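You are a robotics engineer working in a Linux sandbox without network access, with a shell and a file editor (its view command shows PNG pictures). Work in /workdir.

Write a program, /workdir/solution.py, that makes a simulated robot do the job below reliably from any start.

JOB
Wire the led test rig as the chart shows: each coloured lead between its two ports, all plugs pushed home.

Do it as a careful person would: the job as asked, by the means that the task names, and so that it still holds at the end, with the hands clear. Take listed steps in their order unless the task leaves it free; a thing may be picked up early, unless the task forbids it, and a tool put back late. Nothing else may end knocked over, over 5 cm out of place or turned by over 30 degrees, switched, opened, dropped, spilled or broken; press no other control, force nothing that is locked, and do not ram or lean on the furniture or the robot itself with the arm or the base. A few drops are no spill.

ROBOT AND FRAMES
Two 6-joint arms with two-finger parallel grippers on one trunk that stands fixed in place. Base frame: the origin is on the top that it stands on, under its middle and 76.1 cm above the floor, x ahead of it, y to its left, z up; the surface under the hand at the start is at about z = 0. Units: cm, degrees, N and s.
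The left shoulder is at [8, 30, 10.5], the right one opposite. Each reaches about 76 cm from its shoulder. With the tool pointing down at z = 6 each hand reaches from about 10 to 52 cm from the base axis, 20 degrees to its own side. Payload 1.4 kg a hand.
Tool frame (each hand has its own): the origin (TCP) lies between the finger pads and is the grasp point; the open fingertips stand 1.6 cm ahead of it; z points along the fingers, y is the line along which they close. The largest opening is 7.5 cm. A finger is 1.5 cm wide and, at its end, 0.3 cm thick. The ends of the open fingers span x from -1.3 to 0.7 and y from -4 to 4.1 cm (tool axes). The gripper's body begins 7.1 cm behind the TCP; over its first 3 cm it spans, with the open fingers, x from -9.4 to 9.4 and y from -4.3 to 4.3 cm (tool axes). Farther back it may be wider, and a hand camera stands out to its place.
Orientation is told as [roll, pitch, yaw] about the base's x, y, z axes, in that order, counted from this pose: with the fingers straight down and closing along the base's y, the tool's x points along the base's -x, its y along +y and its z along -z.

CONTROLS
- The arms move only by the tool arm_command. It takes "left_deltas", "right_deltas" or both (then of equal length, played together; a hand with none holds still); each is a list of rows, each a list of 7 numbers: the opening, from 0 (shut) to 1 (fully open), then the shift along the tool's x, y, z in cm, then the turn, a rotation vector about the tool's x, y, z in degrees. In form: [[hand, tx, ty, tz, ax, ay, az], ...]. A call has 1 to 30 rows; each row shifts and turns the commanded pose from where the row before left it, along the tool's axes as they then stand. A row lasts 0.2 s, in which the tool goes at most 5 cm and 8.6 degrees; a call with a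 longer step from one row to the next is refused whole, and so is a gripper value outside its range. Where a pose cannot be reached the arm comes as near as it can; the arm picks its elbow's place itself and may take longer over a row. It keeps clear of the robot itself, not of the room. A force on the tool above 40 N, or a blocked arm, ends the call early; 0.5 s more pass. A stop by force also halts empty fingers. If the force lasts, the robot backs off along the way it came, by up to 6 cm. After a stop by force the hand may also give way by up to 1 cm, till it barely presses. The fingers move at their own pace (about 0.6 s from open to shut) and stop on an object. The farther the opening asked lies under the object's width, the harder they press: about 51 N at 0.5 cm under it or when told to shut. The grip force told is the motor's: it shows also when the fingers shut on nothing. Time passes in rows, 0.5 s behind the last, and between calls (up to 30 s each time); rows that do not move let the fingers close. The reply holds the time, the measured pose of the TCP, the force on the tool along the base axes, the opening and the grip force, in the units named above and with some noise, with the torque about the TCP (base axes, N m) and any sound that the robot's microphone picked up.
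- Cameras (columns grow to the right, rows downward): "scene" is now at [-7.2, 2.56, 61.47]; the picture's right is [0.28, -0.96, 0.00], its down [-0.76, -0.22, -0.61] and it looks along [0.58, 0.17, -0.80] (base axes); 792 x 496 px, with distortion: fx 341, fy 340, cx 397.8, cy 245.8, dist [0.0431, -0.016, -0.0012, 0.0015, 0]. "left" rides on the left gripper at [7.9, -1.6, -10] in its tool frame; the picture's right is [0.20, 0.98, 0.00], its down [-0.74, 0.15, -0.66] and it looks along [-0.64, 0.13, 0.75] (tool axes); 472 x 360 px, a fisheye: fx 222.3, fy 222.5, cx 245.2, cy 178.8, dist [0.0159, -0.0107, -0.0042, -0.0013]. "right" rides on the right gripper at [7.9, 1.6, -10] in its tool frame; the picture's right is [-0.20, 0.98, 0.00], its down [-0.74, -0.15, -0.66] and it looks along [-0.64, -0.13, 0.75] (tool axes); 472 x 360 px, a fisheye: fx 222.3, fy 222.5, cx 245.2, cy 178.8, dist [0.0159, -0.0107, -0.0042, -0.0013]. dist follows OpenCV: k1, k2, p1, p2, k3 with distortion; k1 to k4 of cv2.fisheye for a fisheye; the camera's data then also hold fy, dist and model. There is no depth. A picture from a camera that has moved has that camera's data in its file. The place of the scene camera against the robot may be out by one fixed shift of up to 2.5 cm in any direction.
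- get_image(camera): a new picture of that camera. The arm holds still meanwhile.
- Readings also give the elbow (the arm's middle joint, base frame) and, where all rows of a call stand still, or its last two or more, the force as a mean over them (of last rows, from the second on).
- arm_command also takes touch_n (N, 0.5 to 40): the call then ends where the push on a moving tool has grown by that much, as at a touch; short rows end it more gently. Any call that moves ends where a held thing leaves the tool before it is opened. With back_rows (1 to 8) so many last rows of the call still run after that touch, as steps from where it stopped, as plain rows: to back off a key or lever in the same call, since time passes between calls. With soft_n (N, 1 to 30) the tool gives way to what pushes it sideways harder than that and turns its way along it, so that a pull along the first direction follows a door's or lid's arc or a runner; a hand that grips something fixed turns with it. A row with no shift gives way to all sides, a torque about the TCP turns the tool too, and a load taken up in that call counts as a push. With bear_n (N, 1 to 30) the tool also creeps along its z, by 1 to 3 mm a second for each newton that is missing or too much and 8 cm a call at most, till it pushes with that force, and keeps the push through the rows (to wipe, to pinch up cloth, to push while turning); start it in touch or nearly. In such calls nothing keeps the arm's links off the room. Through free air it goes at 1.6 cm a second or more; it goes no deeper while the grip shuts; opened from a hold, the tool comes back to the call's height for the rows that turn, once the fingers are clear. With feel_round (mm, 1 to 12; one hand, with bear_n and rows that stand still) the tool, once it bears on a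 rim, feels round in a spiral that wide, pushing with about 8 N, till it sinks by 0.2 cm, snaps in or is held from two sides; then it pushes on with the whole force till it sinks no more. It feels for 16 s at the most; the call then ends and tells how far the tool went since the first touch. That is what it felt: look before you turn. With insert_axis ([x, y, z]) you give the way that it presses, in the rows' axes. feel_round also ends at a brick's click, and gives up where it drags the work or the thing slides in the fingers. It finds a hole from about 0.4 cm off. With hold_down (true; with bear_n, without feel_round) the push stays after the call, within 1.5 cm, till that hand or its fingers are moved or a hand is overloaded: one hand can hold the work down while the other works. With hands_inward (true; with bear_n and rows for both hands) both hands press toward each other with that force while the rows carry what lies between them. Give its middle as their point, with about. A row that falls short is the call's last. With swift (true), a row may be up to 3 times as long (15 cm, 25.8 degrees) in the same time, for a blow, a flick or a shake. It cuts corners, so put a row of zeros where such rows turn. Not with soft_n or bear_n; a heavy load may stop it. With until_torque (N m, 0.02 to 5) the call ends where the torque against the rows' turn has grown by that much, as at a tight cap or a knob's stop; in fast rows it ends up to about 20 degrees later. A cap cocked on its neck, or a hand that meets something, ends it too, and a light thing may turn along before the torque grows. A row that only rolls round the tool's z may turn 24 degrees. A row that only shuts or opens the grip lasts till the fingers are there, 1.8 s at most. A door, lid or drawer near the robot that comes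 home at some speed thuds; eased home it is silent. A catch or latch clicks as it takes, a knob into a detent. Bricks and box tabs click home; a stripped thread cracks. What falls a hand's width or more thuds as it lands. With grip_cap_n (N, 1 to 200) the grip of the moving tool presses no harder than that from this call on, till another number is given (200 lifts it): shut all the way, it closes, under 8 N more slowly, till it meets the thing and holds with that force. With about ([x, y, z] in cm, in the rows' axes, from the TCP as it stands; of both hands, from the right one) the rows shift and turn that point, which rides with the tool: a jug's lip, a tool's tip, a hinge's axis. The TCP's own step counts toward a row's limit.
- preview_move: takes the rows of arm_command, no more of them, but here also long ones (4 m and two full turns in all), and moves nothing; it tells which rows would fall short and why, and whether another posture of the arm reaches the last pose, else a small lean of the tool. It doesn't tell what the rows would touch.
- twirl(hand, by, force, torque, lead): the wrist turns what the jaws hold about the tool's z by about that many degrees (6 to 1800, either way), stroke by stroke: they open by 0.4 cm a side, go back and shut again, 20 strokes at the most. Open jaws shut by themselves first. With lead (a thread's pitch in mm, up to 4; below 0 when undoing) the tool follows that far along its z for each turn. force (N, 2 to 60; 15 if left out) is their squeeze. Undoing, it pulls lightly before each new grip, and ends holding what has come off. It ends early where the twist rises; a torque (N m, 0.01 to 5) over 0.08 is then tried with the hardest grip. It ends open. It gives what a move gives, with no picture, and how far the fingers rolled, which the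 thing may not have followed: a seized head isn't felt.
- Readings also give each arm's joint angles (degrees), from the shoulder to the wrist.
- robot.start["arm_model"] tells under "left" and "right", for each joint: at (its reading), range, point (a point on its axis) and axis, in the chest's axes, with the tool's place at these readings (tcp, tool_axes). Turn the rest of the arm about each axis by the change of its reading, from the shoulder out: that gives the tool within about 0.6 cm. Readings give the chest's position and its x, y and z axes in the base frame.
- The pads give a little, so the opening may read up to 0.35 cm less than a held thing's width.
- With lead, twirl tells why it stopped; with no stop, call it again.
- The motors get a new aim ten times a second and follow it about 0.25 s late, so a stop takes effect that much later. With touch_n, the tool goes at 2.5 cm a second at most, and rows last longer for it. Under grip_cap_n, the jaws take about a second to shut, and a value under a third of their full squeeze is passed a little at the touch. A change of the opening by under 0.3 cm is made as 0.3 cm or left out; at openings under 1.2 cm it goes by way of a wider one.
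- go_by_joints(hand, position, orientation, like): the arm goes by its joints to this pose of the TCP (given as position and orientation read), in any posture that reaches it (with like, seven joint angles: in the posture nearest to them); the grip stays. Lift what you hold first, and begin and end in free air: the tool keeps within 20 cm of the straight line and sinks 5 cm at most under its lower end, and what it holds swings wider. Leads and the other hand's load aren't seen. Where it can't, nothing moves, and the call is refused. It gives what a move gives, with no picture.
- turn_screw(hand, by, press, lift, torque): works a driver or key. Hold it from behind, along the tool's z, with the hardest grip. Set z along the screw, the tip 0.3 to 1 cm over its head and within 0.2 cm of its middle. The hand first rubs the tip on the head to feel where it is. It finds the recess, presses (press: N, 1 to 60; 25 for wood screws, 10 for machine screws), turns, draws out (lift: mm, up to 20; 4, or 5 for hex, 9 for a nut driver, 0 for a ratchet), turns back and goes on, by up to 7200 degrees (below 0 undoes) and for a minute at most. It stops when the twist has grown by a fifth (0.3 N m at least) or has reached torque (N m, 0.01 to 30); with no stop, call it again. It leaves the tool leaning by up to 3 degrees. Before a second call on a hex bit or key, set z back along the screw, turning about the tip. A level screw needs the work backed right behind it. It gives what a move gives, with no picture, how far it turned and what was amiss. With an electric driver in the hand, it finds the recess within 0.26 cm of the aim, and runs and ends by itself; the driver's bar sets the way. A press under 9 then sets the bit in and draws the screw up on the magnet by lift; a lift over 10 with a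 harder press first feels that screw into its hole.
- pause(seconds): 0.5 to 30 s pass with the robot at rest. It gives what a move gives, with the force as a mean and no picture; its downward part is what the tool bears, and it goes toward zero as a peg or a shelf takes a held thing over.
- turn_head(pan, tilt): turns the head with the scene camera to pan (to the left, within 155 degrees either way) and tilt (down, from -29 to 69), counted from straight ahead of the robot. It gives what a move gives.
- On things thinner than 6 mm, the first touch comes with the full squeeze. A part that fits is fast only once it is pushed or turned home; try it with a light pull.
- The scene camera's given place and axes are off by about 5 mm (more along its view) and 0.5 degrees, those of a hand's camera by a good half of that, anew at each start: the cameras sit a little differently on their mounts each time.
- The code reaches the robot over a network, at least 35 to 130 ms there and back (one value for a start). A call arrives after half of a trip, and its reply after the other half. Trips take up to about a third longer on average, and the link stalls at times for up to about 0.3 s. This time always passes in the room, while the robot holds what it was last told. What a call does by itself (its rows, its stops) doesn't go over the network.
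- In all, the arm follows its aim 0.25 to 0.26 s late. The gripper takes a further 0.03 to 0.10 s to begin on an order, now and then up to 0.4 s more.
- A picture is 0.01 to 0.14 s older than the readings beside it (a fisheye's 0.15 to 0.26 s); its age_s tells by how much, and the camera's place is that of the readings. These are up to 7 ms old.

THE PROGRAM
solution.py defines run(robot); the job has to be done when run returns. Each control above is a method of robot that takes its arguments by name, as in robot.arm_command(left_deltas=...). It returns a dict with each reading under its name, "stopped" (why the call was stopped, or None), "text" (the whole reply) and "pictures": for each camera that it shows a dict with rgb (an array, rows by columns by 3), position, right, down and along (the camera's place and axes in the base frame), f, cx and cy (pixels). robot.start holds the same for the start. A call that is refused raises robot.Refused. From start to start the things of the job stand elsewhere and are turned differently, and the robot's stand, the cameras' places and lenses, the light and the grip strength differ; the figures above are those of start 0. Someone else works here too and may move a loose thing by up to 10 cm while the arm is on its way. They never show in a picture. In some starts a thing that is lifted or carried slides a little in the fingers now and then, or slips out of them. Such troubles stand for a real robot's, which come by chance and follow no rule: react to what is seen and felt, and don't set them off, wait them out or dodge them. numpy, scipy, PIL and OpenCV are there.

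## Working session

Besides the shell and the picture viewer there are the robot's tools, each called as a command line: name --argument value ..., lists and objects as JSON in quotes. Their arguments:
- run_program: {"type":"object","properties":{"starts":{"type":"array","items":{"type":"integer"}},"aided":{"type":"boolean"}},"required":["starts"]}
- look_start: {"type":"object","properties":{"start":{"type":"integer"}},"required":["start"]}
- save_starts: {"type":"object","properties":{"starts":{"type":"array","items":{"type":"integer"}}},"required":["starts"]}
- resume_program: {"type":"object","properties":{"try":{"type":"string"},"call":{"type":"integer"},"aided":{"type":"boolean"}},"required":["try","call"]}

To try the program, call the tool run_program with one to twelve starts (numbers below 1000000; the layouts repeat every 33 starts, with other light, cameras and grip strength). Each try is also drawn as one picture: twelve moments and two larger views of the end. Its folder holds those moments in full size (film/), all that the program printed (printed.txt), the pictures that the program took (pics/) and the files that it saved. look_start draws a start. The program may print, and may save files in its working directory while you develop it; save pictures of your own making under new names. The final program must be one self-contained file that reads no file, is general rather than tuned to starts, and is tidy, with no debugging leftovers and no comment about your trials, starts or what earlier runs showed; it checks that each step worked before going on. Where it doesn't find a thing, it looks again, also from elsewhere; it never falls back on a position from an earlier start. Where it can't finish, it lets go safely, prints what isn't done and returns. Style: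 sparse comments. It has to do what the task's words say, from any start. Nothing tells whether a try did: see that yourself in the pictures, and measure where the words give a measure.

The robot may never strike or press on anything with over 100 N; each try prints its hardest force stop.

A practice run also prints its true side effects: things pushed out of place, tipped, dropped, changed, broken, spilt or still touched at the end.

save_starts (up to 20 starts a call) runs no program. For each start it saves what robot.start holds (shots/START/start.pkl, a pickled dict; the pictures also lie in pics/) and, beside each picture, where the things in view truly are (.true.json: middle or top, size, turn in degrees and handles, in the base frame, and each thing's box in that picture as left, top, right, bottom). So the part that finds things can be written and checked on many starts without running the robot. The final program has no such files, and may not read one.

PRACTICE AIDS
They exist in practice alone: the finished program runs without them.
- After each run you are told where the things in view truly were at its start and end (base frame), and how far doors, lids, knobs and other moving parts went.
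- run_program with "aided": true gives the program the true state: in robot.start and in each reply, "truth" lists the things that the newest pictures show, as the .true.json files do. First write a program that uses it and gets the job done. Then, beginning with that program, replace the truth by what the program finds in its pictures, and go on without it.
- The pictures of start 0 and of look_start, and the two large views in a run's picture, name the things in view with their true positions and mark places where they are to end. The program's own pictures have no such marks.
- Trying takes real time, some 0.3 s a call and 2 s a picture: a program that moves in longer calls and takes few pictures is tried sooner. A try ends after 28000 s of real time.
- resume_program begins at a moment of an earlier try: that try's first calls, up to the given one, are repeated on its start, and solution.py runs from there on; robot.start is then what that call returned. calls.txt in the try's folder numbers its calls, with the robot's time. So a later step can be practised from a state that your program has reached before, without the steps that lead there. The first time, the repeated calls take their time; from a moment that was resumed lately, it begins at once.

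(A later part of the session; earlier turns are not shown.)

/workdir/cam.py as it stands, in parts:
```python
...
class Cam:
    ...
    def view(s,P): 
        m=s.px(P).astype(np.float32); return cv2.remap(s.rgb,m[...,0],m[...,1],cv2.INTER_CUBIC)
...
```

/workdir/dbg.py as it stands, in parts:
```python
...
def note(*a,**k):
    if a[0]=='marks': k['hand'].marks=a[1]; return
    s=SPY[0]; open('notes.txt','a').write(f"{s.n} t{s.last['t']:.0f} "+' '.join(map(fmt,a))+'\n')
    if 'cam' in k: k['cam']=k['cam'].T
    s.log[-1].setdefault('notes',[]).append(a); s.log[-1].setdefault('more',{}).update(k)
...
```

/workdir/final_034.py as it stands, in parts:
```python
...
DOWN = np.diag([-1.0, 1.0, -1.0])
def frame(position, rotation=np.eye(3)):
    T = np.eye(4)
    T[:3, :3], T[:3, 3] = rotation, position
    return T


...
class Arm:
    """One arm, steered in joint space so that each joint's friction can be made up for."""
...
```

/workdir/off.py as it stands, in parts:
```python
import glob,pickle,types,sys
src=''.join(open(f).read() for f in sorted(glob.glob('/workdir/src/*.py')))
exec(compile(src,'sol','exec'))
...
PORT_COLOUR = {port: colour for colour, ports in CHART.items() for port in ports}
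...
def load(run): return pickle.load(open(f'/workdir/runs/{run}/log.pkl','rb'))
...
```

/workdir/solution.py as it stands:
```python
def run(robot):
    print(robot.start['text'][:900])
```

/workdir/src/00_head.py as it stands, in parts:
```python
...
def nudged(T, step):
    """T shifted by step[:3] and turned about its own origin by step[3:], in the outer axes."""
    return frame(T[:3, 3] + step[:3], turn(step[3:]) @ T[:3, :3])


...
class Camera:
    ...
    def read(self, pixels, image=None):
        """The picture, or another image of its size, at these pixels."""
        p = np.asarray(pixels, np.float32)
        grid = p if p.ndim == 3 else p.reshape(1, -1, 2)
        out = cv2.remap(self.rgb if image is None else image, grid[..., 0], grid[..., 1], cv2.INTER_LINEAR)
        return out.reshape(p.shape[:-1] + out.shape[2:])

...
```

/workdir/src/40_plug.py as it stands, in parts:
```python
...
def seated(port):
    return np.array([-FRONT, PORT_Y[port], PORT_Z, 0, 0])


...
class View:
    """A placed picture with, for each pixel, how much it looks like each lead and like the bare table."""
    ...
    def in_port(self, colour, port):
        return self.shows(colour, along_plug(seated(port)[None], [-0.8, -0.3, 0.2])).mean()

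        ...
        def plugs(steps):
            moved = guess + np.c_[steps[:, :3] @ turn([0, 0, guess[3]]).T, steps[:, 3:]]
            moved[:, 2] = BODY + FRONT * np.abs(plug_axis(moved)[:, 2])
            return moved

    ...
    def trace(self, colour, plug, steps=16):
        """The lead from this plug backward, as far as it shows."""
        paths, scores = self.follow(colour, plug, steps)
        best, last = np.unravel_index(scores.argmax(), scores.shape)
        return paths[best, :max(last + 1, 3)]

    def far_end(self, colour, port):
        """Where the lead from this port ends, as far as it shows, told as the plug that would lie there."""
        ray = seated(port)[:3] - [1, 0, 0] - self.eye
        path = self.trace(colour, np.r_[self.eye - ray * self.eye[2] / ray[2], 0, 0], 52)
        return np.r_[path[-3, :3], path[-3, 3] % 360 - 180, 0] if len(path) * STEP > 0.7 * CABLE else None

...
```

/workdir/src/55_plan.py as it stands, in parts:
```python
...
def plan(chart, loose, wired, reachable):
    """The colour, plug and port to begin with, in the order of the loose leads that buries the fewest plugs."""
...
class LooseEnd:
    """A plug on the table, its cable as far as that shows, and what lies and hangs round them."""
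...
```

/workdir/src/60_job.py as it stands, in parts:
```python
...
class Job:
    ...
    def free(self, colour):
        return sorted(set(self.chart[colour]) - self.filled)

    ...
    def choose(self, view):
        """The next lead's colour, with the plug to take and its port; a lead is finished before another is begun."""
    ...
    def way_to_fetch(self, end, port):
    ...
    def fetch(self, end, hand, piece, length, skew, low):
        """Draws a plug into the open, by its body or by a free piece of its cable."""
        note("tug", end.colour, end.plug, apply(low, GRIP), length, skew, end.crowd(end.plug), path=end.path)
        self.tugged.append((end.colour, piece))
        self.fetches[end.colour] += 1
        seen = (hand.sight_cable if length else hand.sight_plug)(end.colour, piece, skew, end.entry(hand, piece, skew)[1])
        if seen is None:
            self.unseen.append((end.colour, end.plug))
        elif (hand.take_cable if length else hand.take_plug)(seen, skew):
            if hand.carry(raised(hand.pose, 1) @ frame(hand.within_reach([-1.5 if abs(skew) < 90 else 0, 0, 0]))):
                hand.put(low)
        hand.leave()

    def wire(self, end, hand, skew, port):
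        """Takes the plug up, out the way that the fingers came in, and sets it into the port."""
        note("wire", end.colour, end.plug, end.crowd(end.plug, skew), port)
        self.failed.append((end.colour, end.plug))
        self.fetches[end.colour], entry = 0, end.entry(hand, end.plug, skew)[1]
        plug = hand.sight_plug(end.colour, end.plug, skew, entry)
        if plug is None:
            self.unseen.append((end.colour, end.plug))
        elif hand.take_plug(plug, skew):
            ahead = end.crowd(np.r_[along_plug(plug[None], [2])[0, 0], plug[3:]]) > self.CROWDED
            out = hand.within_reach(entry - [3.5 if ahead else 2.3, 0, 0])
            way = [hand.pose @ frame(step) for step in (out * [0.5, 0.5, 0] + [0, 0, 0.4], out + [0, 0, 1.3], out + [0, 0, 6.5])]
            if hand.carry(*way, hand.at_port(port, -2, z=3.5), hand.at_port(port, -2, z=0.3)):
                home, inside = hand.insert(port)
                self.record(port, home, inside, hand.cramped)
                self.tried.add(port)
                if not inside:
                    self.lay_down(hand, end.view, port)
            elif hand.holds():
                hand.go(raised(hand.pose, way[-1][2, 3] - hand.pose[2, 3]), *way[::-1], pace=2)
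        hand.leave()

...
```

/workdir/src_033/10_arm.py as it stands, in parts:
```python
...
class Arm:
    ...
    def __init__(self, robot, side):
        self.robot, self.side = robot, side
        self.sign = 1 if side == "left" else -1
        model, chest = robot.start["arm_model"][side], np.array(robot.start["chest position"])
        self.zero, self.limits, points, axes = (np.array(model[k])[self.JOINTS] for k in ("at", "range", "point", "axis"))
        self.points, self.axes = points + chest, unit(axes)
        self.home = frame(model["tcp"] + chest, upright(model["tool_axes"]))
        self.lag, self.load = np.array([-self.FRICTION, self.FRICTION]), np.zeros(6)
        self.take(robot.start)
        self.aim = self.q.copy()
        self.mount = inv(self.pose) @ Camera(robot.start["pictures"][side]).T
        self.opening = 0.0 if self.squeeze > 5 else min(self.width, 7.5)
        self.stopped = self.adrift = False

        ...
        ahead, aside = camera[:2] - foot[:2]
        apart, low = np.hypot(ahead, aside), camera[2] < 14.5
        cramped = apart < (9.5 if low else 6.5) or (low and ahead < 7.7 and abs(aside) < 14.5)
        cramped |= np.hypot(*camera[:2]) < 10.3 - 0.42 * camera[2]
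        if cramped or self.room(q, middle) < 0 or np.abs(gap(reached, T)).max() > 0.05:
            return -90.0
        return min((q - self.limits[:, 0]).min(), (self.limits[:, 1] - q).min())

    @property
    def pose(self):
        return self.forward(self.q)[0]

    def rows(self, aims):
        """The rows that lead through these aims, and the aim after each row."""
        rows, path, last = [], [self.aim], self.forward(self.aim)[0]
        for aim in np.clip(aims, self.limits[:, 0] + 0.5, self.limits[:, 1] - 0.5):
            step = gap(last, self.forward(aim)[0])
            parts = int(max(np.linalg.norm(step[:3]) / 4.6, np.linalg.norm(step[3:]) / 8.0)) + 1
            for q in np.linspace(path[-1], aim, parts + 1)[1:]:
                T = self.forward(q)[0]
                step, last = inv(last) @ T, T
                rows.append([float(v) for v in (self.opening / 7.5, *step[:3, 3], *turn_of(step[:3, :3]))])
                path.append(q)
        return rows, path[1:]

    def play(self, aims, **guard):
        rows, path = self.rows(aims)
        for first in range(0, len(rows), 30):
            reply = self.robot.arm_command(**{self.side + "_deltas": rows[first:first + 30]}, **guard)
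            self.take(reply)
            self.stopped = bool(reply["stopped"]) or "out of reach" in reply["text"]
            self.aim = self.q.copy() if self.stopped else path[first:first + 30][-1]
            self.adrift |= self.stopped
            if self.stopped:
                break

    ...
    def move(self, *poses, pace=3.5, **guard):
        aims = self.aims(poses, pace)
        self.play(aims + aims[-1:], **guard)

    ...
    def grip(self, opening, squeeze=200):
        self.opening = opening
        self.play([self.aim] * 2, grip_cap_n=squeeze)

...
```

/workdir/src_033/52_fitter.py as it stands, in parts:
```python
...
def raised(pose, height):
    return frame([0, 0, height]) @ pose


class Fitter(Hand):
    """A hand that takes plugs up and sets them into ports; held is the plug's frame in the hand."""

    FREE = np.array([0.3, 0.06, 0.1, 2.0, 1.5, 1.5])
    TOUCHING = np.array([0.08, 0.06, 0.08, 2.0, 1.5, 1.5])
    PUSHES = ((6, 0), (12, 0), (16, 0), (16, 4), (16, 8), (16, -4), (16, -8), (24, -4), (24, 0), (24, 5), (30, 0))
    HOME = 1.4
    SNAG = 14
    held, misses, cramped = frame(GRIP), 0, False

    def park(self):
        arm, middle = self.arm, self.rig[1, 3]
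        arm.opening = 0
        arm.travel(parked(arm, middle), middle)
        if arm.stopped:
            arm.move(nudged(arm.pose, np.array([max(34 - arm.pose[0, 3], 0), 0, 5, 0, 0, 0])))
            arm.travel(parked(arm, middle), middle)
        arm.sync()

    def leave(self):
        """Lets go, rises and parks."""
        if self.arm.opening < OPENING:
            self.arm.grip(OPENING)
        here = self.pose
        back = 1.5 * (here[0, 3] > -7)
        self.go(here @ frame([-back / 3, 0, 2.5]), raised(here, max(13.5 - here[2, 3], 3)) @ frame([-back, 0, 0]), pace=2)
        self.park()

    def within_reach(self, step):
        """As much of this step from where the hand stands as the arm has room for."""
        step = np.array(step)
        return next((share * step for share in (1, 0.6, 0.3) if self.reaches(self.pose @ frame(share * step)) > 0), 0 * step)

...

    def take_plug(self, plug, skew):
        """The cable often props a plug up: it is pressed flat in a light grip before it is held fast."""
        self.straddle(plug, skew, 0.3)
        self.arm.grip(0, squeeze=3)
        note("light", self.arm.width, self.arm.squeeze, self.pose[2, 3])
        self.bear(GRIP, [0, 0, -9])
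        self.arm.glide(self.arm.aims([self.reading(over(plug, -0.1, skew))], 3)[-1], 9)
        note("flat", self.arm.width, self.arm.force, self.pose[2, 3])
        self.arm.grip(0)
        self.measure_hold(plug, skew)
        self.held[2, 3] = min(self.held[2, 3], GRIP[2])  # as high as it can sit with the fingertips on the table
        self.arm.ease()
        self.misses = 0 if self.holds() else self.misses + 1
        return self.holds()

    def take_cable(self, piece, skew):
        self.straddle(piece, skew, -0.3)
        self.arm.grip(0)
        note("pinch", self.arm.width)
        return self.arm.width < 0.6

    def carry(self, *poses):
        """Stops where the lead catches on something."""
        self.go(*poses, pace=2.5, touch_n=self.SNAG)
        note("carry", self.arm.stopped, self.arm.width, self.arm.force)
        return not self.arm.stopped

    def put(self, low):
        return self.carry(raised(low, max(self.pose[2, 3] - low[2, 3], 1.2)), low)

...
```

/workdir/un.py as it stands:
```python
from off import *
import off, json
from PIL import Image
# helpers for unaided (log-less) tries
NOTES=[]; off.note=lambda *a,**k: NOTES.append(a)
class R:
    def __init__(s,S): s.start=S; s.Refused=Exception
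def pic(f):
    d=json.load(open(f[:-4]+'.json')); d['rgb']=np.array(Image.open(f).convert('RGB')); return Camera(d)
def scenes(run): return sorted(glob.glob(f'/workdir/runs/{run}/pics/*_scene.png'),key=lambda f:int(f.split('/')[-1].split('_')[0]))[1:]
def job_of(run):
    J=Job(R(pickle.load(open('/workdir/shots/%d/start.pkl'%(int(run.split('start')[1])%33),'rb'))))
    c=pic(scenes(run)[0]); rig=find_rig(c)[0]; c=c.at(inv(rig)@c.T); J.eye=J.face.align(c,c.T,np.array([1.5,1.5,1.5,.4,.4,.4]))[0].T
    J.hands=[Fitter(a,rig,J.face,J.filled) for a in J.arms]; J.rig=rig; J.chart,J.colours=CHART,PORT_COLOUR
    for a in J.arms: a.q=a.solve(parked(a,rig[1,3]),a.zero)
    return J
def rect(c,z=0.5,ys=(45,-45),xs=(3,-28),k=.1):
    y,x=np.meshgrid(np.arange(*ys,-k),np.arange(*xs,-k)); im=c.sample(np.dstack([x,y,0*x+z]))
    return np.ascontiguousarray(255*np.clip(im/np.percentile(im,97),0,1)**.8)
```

```bash
cd /workdir && cp final_034.py solution.py; cat > c7.py <<'E'
from off import *
class R:
    def __init__(s,S): s.start=S
import off; off.note=lambda *a,**k:0
rows=[]
for f in sorted(glob.glob('runs/0[23]*/log.pkl')):
    try: S,L=pickle.load(open(f,'rb'))
    except Exception: continue
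    if 'arm_model' not in S: continue
    A={s:Arm(R(S),s) for s in('left','right')}
    for e in L:
        if e['name']!='arm_command': continue
        s='left' if 'left_deltas' in e['kw'] else 'right'; r=e['r']; a=A[s]
        T=frame(r[s+'_position'],Rotation.from_euler('xyz',r[s+'_orientation'],degrees=True).as_matrix()@DOWN)
        cam=(T@a.mount)[:3,3]; d=cam[:2]-a.points[0][:2]; ap=np.hypot(*d); body='robot\'s body' in r.get('text','') or 'itself' in r.get('text','')
        if (ap<11.2 and cam[2]<9) or body: print(f[5:-8],e['n'],s,np.array([*d,cam[2],ap]),'BODY' if body else '',[l[-70:] for l in r.get('text','').split('\n') if 'out of reach' in l])
print(a.points[0])
E
python3 c7.py | awk '{k=$1} {n[k]++} (n[k]<4 || /BODY/)' | cut -c1-200 | head -70
```

```text
021_start37 349 right [8.97 1.75 6.38 9.14]  []
021_start37 350 right [8.96 1.74 6.38 9.12]  []
021_start37 351 right [8.91 1.72 6.43 9.08]  []
021_start47 509 right [ 9.75 -2.02  6.32  9.95]  []
021_start47 511 right [ 9.73 -2.11  5.85  9.96]  []
021_start47 512 right [ 9.88 -2.17  6.06 10.12]  []
021_start51 458 right [5.23 7.61 7.28 9.24]  []
021_start51 459 right [5.37 7.7  7.21 9.38]  []
021_start51 466 right [ 5.34  9.07  7.35 10.52]  []
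021_start51 505 right [ 1.84  7.72 11.68  7.93] BODY [" the arm would meet the robot's body; short by 1.9 cm and 1.0 degrees)"]
021_start51 514 right [1.03 7.67 7.56 7.74] BODY [" the arm would meet the robot's body; short by 4.0 cm and 2.0 degrees)"]
021_start58 457 left [ 7.96 -6.25  6.16 10.12]  []
021_start58 458 left [ 8.13 -6.38  5.94 10.33]  []
021_start58 459 left [ 7.95 -6.25  5.72 10.11]  []
023_start42 307 left [ 7.61 -5.53  7.42  9.41]  []
023_start42 308 left [ 7.55 -5.48  7.39  9.33]  []
023_start42 309 left [ 7.56 -5.48  7.41  9.34]  []
023_start45 240 right [11.03 -1.67  4.34 11.16]  []
023_start45 241 right [10.99 -1.62  4.3  11.11]  []
023_start48 373 left [10.32 -1.41  4.1  10.41]  []
023_start48 374 left [10.34 -1.66  4.11 10.47]  []
023_start55 22 left [10.09 -4.12  6.21 10.9 ]  []
023_start55 24 left [10.09 -4.07  5.73 10.88]  []
023_start55 25 left [10.09 -4.07  5.7  10.88]  []
023_start62 94 left [ 9.81 -1.55  6.36  9.93]  []
023_start62 96 left [ 9.95 -1.23  6.02 10.03]  []
023_start62 97 left [10.01 -1.1   5.98 10.07]  []
026_start1019 97 left [10.2  -1.48  6.21 10.31]  []
026_start1019 99 left [10.37 -1.25  5.97 10.44]  []
026_start1019 100 left [10.31 -1.24  5.91 10.39]  []
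026_start1022 410 left [ 9.51 -2.54  6.61  9.84]  []
026_start1022 411 left [ 9.66 -2.49  6.15  9.97]  []
026_start1022 412 left [ 9.73 -2.47  6.15 10.04]  []
026_start2005 402 left [ 9.58 -3.45  5.96 10.18]  []
026_start2005 403 left [ 9.74 -3.53  5.42 10.36]  []
026_start2005 404 left [ 9.91 -3.58  5.53 10.54]  []
026_start3012 365 left [10.4  -0.73  6.96 10.43]  []
026_start3012 367 left [10.62 -0.22  6.46 10.63]  []
026_start3012 368 left [10.65 -0.16  6.44 10.65]  []
030_start5005 475 left [10.04 -4.41  6.16 10.96]  []
030_start5005 477 left [10.23 -4.35  5.81 11.12]  []
030_start5005 478 left [10.29 -4.29  5.86 11.15]  []
030_start5012 98 left [10.54 -1.59  6.57 10.66]  []
030_start5012 100 left [10.51 -1.41  6.47 10.61]  []
030_start5012 101 left [10.39 -1.33  6.3  10.48]  []
030_start5013 606 left [ 8.42  5.43  6.8  10.02]  []
030_start5013 607 left [ 8.59  5.51  6.58 10.2 ]  []
030_start5013 608 left [ 8.46  5.53  6.41 10.11]  []
030_start5015 417 left [ 9.74 -2.36  6.69 10.02]  []
030_start5015 418 left [ 9.93 -2.45  6.46 10.23]  []
030_start5015 419 left [ 9.72 -2.34  6.2  10.  ]  []
030_start5017 231 left [ 9.3   4.51  6.6  10.34]  []
030_start5017 232 left [ 9.5   4.61  6.36 10.56]  []
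030_start5017 233 left [ 9.43  4.56  6.19 10.48]  []
031_start5005 456 left [ 9.51 -4.16  6.15 10.38]  []
031_start5005 458 left [ 9.75 -3.96  5.79 10.52]  []
031_start5005 459 left [ 9.87 -4.01  5.95 10.65]  []
031_start5021 418 left [ 6.98 -5.07  5.45  8.63] BODY [" the arm would meet the robot's body; short by 0.9 cm and 6.0 degrees)"]
031_start5021 419 left [ 6.94 -5.14  5.43  8.64]  []
031_start5021 420 left [ 6.92 -5.25  5.52  8.68] BODY [" the arm would meet the robot's body; short by 1.5 cm and 1.0 degrees)"]
031_start5021 421 left [ 6.76 -4.91  5.75  8.36] BODY [" the arm would meet the robot's body; short by 2.6 cm and 3.0 degrees)"]
031_start5025 287 left [ 9.18 -6.44  4.83 11.21] BODY [" the arm would meet the robot's body; short by 0.7 cm and 1.0 degrees)"]
031_start5025 290 left [ 9.18 -6.41  4.77 11.2 ]  []
031_start5025 291 left [ 9.18 -6.41  4.77 11.2 ] BODY [" the arm would meet the robot's body; short by 1.5 cm and 2.0 degrees)"]
031_start5025 292 left [ 7.87 -5.28  9.52  9.48] BODY [" the arm would meet the robot's body; short by 2.3 cm and 2.0 degrees)"]
031_start5028 319 right [ 8.32  7.91  4.62 11.48] BODY [" the arm would meet the robot's body; short by 0.6 cm and 1.0 degrees)"]
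031_start5031 510 left [ 8.65 -6.71  4.21 10.95]  []
031_start5031 511 left [ 8.8  -6.77  4.09 11.1 ]  []
031_start5031 529 left [ 8.71 -3.27  8.37  9.3 ] BODY [" the arm would meet the robot's body; short by 1.6 cm and 0.0 degrees)"]
031_start5031 530 left [ 8.68 -3.29  8.37  9.28] BODY [" the arm would meet the robot's body; short by 1.7 cm and 1.0 degrees)"]
```

```bash
cd /workdir && cp -r src src_034
python3 - <<'E'
def sub(p,*pairs):
    p='/workdir/src/'+p; s=open(p).read()
    for a,b in pairs:
        assert s.count(a)==1,(p,a,s.count(a)); s=s.replace(a,b)
    open(p,'w').write(s)
sub('10_arm.py',
 ('self.stopped = self.adrift = False','self.stopped = self.hemmed = self.adrift = False'),
 ('''            self.stopped = bool(reply["stopped"]) or "out of reach" in reply["text"]
''','''            self.hemmed = "out of reach" in reply["text"]
            self.stopped = self.hemmed or bool(reply["stopped"])
'''))
sub('40_plug.py',
 ('''    def far_end(self, colour, port):
        """Where the lead from this port ends, as far as it shows, told as the plug that would lie there."""
        ray = seated(port)[:3] - [1, 0, 0] - self.eye
        path = self.trace(colour, np.r_[self.eye - ray * self.eye[2] / ray[2], 0, 0], 52)
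''','''    def behind(self, port):
        """The plug on the table that would show in the same place as one in this port."""
        ray = seated(port)[:3] - [1, 0, 0] - self.eye
        return np.r_[self.eye - ray * self.eye[2] / ray[2], 0, 0]

    def far_end(self, colour, plug):
        """Where the lead from this plug ends, as far as it shows, told as the plug that would lie there."""
        path = self.trace(colour, plug, 52)
'''))
sub('52_fitter.py',
 ('    SNAG = 14\n','    SNAG, SOFT = 14, 10\n'),
 ('''    def park(self):
        arm, middle = self.arm, self.rig[1, 3]
        arm.opening = 0
''','''    @property
    def detour(self):
        """Up and ahead, away from the arm's own foot."""
        return frame([max(34 - self.arm.pose[0, 3], 0), 0, 5]) @ self.pose

    def park(self):
        arm, middle = self.arm, self.rig[1, 3]
        arm.grip(0, squeeze=self.SOFT)
'''),
 ('''            arm.move(nudged(arm.pose, np.array([max(34 - arm.pose[0, 3], 0), 0, 5, 0, 0, 0])))
''','''            self.go(self.detour)
'''),
 ('''pace=2)
        self.park()
''','''pace=2)
        if self.arm.stopped:
            self.go(self.detour)
        self.park()
'''),
 ('''    def take_plug(self, plug, skew):''','''    def clamp(self):
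        """Only a plug's body gets the full squeeze; a cable would be crushed onto a fingertip."""
        if self.arm.width > 0.8:
            self.arm.grip(0)

    def take_plug(self, plug, skew):'''),
 ('''[-1], 9)
        self.arm.grip(0)
''','''[-1], 9)
        self.clamp()
'''),
 ('''-0.3)
        self.arm.grip(0)
''','''-0.3)
        self.arm.grip(0, squeeze=self.SOFT)
'''),
 ('return self.arm.width < 0.6','return 0.08 < self.arm.width < 0.65'),
 ('''    def carry(self, *poses):
        """Stops where the lead catches on something."""
        self.go(*poses, pace=2.5, touch_n=self.SNAG)
''','''    def carry(self, way_out, *poses):
        """Goes round where the arm is in its own way, and stops where the lead catches on something."""
        self.go(*way_out, *poses, pace=2.5, touch_n=self.SNAG)
        if self.arm.hemmed:
            self.go(self.detour, *poses, pace=2.5, touch_n=self.SNAG)
'''),
 ('return self.carry(raised(low,','return self.carry([], raised(low,'),
 ('''-0.2)
        self.arm.grip(0)
''','''-0.2)
        self.arm.grip(0, squeeze=self.SOFT)
        self.clamp()
'''))
sub('60_job.py',
 ('hand.carry(raised(hand.pose, 1) @ frame(hand.within_reach([-1.5 if abs(skew) < 90 else 0, 0, 0])))','hand.carry([raised(hand.pose, 1) @ frame(hand.within_reach([-1.5 if abs(skew) < 90 else 0, 0, 0]))])'),
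 ('hand.carry(*way, ','hand.carry(way, '))
E
grep -n "def choose" -A20 src/60_job.py; grep -n "def attempt" -A22 src/60_job.py; grep -n "def carry" -A12 src/52_fitter.py
```

```text
99:    def choose(self, view):
100-        """The next lead's colour, with the plug to take and its port; a lead is finished before another is begun."""
101-        left = [colour for colour in self.chart if self.free(colour) and self.tries[colour] < self.TRIES]
102-        if not left:
103-            return None
104-        turns = min(self.tries[colour] // 6 for colour in left)
105-        found = {colour: self.candidates(view, colour) for colour in left if self.tries[colour] // 6 == turns}
106-        ends = {colour: [plug for clear, plug in found[colour] if clear > self.CLEAR] for colour in found}
107-        begun = [colour for colour in ends if len(self.free(colour)) == 1]
108-        whole = {colour: plugs for colour, plugs in ends.items() if len(plugs) == 2}
109-        if whole and not begun:
110-            return plan(self.chart, whole, [colour for colour in self.chart if not self.free(colour)], self.reachable)
111-        colour = (begun or list(ends))[0]
112-        plug = ends[colour][0] if ends[colour] else self.search(colour, found[colour])
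113-        return colour, plug, min(self.free(colour), key=lambda port: 0 if plug is None else abs(PORT_Y[port] - plug[1]))
114-
115-    def hand_for(self, low, *goals):
116-        """The hand that best reaches down to this pose and on to the goals, if there is room for it."""
117-        if clearance(low, self.filled) < 0.3:
118-            return None
119-        ease = [hand.reaches(low, raised(low, 10), *goals) for hand in self.hands]
247:    def attempt(self, view, colour, plug, port):
248-        """Wires the plug if it lies free, else draws it into the open, as also one that shows only by its cable."""
249-        shows = plug is not None
250-        if not shows and len(self.free(colour)) == 1:
251-            plug = view.far_end(colour, *self.filled.intersection(self.chart[colour]))
252-            note("search", colour, "by cable", plug)
253-        self.tries[colour] += 1 if plug is not None else 3
254-        if plug is not None:
255-            end, self.last_port = LooseEnd(view, colour, plug, self.chart, self.filled), port
256-            cost, hand, skew = self.way_to_wire(end, port) if shows else (np.inf, None, 0)
257-            way = None if hand and (cost < self.CROWDED or self.fetches[colour] >= 2) else self.way_to_fetch(end, port)
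258-            if way:
259-                self.fetch(end, *way)
260-            elif hand:
261-                self.wire(end, hand, skew, port)
262-            else:
263-                note("search", colour, "no way", plug)
264-                self.unseen += 2 * [(colour, plug)]
265-
266-    def step(self):
267-        """Looks at the table and does the next thing; tells whether there was any."""
268-        view = View(self.picture().at(self.eye))
269-        moved = [port for port in self.home if self.moved(view, port) and self.checks[port] < 2]
140:    def carry(self, *poses):
141-        """Stops where the lead catches on something."""
142-        self.go(*poses, pace=2.5, touch_n=self.SNAG)
143-        note("carry", self.arm.stopped, self.arm.width, self.arm.force)
144-        return not self.arm.stopped
145-
146-    def put(self, low):
147-        return self.carry(raised(low, max(self.pose[2, 3] - low[2, 3], 1.2)), low)
148-
149-    def at_port(self, port, depth, y=0.0, z=0.0):
150-        """The hand's pose with the pin's tip so deep in the port and so far off its middle."""
151-        return frame(PORTS[port] + [depth - TIP, y, z]) @ inv(self.held)
152-Traceback (most recent call last):
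  File "<stdin>", line 26, in <module>
  File "<stdin>", line 4, in sub
AssertionError: ('/workdir/src/52_fitter.py', '[-1], 9)\n        self.arm.grip(0)\n', 0)
```

```bash
cd /workdir && sed -n '/def take_plug/,/def carry/p;/def press/,$p' src/52_fitter.py; grep -n "hand.carry" src/60_job.py
```

```text
    def take_plug(self, plug, skew):
        """The cable often props a plug up: it is pressed flat in a light grip before it is held fast."""
        self.straddle(plug, skew, 0.3)
        self.arm.grip(0, squeeze=3)
        note("light", self.arm.width, self.arm.squeeze, self.pose[2, 3])
        self.bear(GRIP, [0, 0, -9])
        self.arm.glide(self.arm.aims([self.reading(over(plug, -0.1, skew))], 3)[-1], 9)
        note("flat", self.arm.width, self.arm.force, self.pose[2, 3])
        self.arm.grip(0)
        self.measure_hold(plug, skew)
        self.held[2, 3] = min(self.held[2, 3], GRIP[2])  # as high as it can sit with the fingertips on the table
        self.arm.ease()
        self.misses = 0 if self.holds() else self.misses + 1
        return self.holds()

    def take_cable(self, piece, skew):
        self.straddle(piece, skew, -0.3)
        self.arm.grip(0)
        note("pinch", self.arm.width)
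        return self.arm.width < 0.6

    def carry(self, *poses):
    def press(self, port, gently):
        """Takes hold of a plug that sits in its port and pushes it; tells whether it snapped home."""
        plug = seated(port) + [-0.4, 0, -0.15, 0, 3]
        self.travel(over(plug, 8))
        self.go(over(plug, 3))
        self.look()
        self.straddle(plug, 0, -0.2)
        self.arm.grip(0)
        self.measure_hold(plug)
        return self.holds() and self.push(port, -1, self.PUSHES[:4 if gently else None])[0]
166:            if hand.carry(raised(hand.pose, 1) @ frame(hand.within_reach([-1.5 if abs(skew) < 90 else 0, 0, 0]))):
182:            if hand.carry(*way, hand.at_port(port, -2, z=3.5), hand.at_port(port, -2, z=0.3)):
```

```bash
cd /workdir && python3 - <<'E'
def sub(p,*pairs):
    p='/workdir/src/'+p; s=open(p).read()
    for a,b in pairs:
        assert s.count(a)==1,(p,a,s.count(a)); s=s.replace(a,b)
    open(p,'w').write(s)
sub('52_fitter.py',
 ('    SNAG = 14\n','    SNAG, SOFT = 14, 10\n'),
 ('''    def park(self):
        arm, middle = self.arm, self.rig[1, 3]
        arm.opening = 0
''','''    @property
    def detour(self):
        """Up and ahead, away from the arm's own foot."""
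        return frame([max(34 - self.arm.pose[0, 3], 0), 0, 5]) @ self.pose

    def park(self):
        arm, middle = self.arm, self.rig[1, 3]
        arm.grip(0, squeeze=self.SOFT)
'''),
 ('''            arm.move(nudged(arm.pose, np.array([max(34 - arm.pose[0, 3], 0), 0, 5, 0, 0, 0])))
''','''            self.go(self.detour)
'''),
 ('''pace=2)
        self.park()
''','''pace=2)
        if self.arm.stopped:
            self.go(self.detour)
        self.park()
'''),
 ('''    def take_plug(self, plug, skew):''','''    def clamp(self):
        """Only a plug's body gets the full squeeze; a cable would be crushed onto a fingertip."""
        if self.arm.width > 0.8:
            self.arm.grip(0)

    def take_plug(self, plug, skew):'''),
 ('''self.pose[2, 3])
        self.arm.grip(0)
''','''self.pose[2, 3])
        self.clamp()
'''),
 ('''-0.3)
        self.arm.grip(0)
''','''-0.3)
        self.arm.grip(0, squeeze=self.SOFT)
'''),
 ('return self.arm.width < 0.6','return 0.08 < self.arm.width < 0.65'),
 ('''    def carry(self, *poses):
        """Stops where the lead catches on something."""
        self.go(*poses, pace=2.5, touch_n=self.SNAG)
''','''    def carry(self, way_out, *poses):
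        """Goes round where the arm is in its own way, and stops where the lead catches on something."""
        self.go(*way_out, *poses, pace=2.5, touch_n=self.SNAG)
        if self.arm.hemmed:
            note("hemmed")
            self.go(self.detour, *poses, pace=2.5, touch_n=self.SNAG)
'''),
 ('return self.carry(raised(low,','return self.carry([], raised(low,'),
 ('''-0.2)
        self.arm.grip(0)
''','''-0.2)
        self.arm.grip(0, squeeze=self.SOFT)
        self.clamp()
'''))
sub('60_job.py',
 ('hand.carry(raised(hand.pose, 1) @ frame(hand.within_reach([-1.5 if abs(skew) < 90 else 0, 0, 0])))','hand.carry([raised(hand.pose, 1) @ frame(hand.within_reach([-1.5 if abs(skew) < 90 else 0, 0, 0]))])'),
 ('hand.carry(*way, ','hand.carry(way, '),
 ('''        """The next lead's colour, with the plug to take and its port; a lead is finished before another is begun."""
''','''        """The next lead's colour, the plug to take, its port, and whether that plug shows or only its cable does.

        A lead is finished before another is begun."""
'''),
 ('''        whole = {colour: plugs for colour, plugs in ends.items() if len(plugs) == 2}
        if whole and not begun:
            return plan(self.chart, whole, [colour for colour in self.chart if not self.free(colour)], self.reachable)
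''','''        if not begun:
            traced = {colour: view.far_end(colour, plugs[0]) for colour, plugs in ends.items() if len(plugs) == 1 and not turns}
            whole = {colour: plugs for colour, plugs in ends.items() if len(plugs) == 2}
            whole.update((colour, ends[colour] + [end]) for colour, end in traced.items() if end is not None)
            if whole:
                colour, plug, port = plan(self.chart, whole, [other for other in self.chart if not self.free(other)], self.reachable)
                note("traced", *traced, "->", colour, plug is traced.get(colour))
                return colour, plug, port, plug is not traced.get(colour)
'''),
 ('''        return colour, plug, min(self.free(colour), key=lambda port: 0 if plug is None else abs(PORT_Y[port] - plug[1]))
''','''        shows = plug is not None
        if begun and not shows:
            plug = view.far_end(colour, view.behind(*self.filled.intersection(self.chart[colour])))
            note("search", colour, "by cable", plug)
        return colour, plug, min(self.free(colour), key=lambda port: abs(PORT_Y[port] - plug[1]) if shows else 0), shows
'''),
 ('def attempt(self, view, colour, plug, port):','def attempt(self, view, colour, plug, port, shows):'),
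 ('''        shows = plug is not None
        if not shows and len(self.free(colour)) == 1:
            plug = view.far_end(colour, *self.filled.intersection(self.chart[colour]))
            note("search", colour, "by cable", plug)
''',''))
E
cat steps.py; ./build.sh steps.py e11.py; cat > c8.py <<'E'
from un import *
ims=[]
for run,n in (('034_start6016','526'),('034_start6016','111'),('034_start6016','023'),('032_start5006','368'),('033_start6004','109'),('033_start6009','110'),('032_start5040','108'),('034_start6020','344')):
    J=job_of(run); v=View(pic(f'runs/{run}/pics/{n}_scene.png').at(J.eye)); J.filled.update(p for p in range(14) if v.in_port(PORT_COLOUR[p],p)>.5); J.home.update(J.filled)
    c,plug,port,shows=J.choose(v); print(run,n,sorted(J.filled),c,plug,port,shows)
    end=LooseEnd(v,c,plug,J.chart,J.filled)
    if not shows:
        w=J.way_to_fetch(end,port); print('   fetch',w and (w[0].arm.side,w[1],w[2],w[3],w[4][:3,3]))
E
python3 c8.py
```

```text
STEPS=45
unused: ['true_near']
034_start6016 526 [0, 2, 3, 4, 6, 7, 8, 9, 10, 11, 12, 13] black [-6.92 32.23  0.64 17.96  0.  ] 1 False
   fetch ('left', array([-6.92, 32.23,  0.64, 17.96,  0.  ]), 0.0, 0, array([-10.97,  33.23,   1.72]))
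034_start6016 111 [0, 2] green [ -8.75 -22.79   0.64 -11.3    0.  ] 12 True
034_start6016 023 [] red [-11.78  20.31   0.64  -9.09   0.  ] 2 True
032_start5006 368 [0, 2, 3, 4, 6, 9, 11, 13] green [-14.06 -16.93   0.64 -13.86   0.  ] 8 True
033_start6004 109 [0, 2] purple [ -6.35 -21.22   0.64   7.82   0.  ] 13 True
033_start6009 110 [0, 2] yellow [-10.63 -12.1    0.64  14.08   0.  ] 9 True
032_start5040 108 [0, 2] blue [-10.5   -3.86   0.64  -9.18   0.  ] 10 True
034_start6020 344 [0, 2, 3, 4, 7, 8, 10, 12] yellow [ -8.   -11.31   0.64  30.41   0.  ] 9 False
   fetch ('right', array([ -8.  , -11.31,   0.64,  30.41,   0.  ]), 0.0, 0, array([-12.05, -10.31,   1.72]))
```

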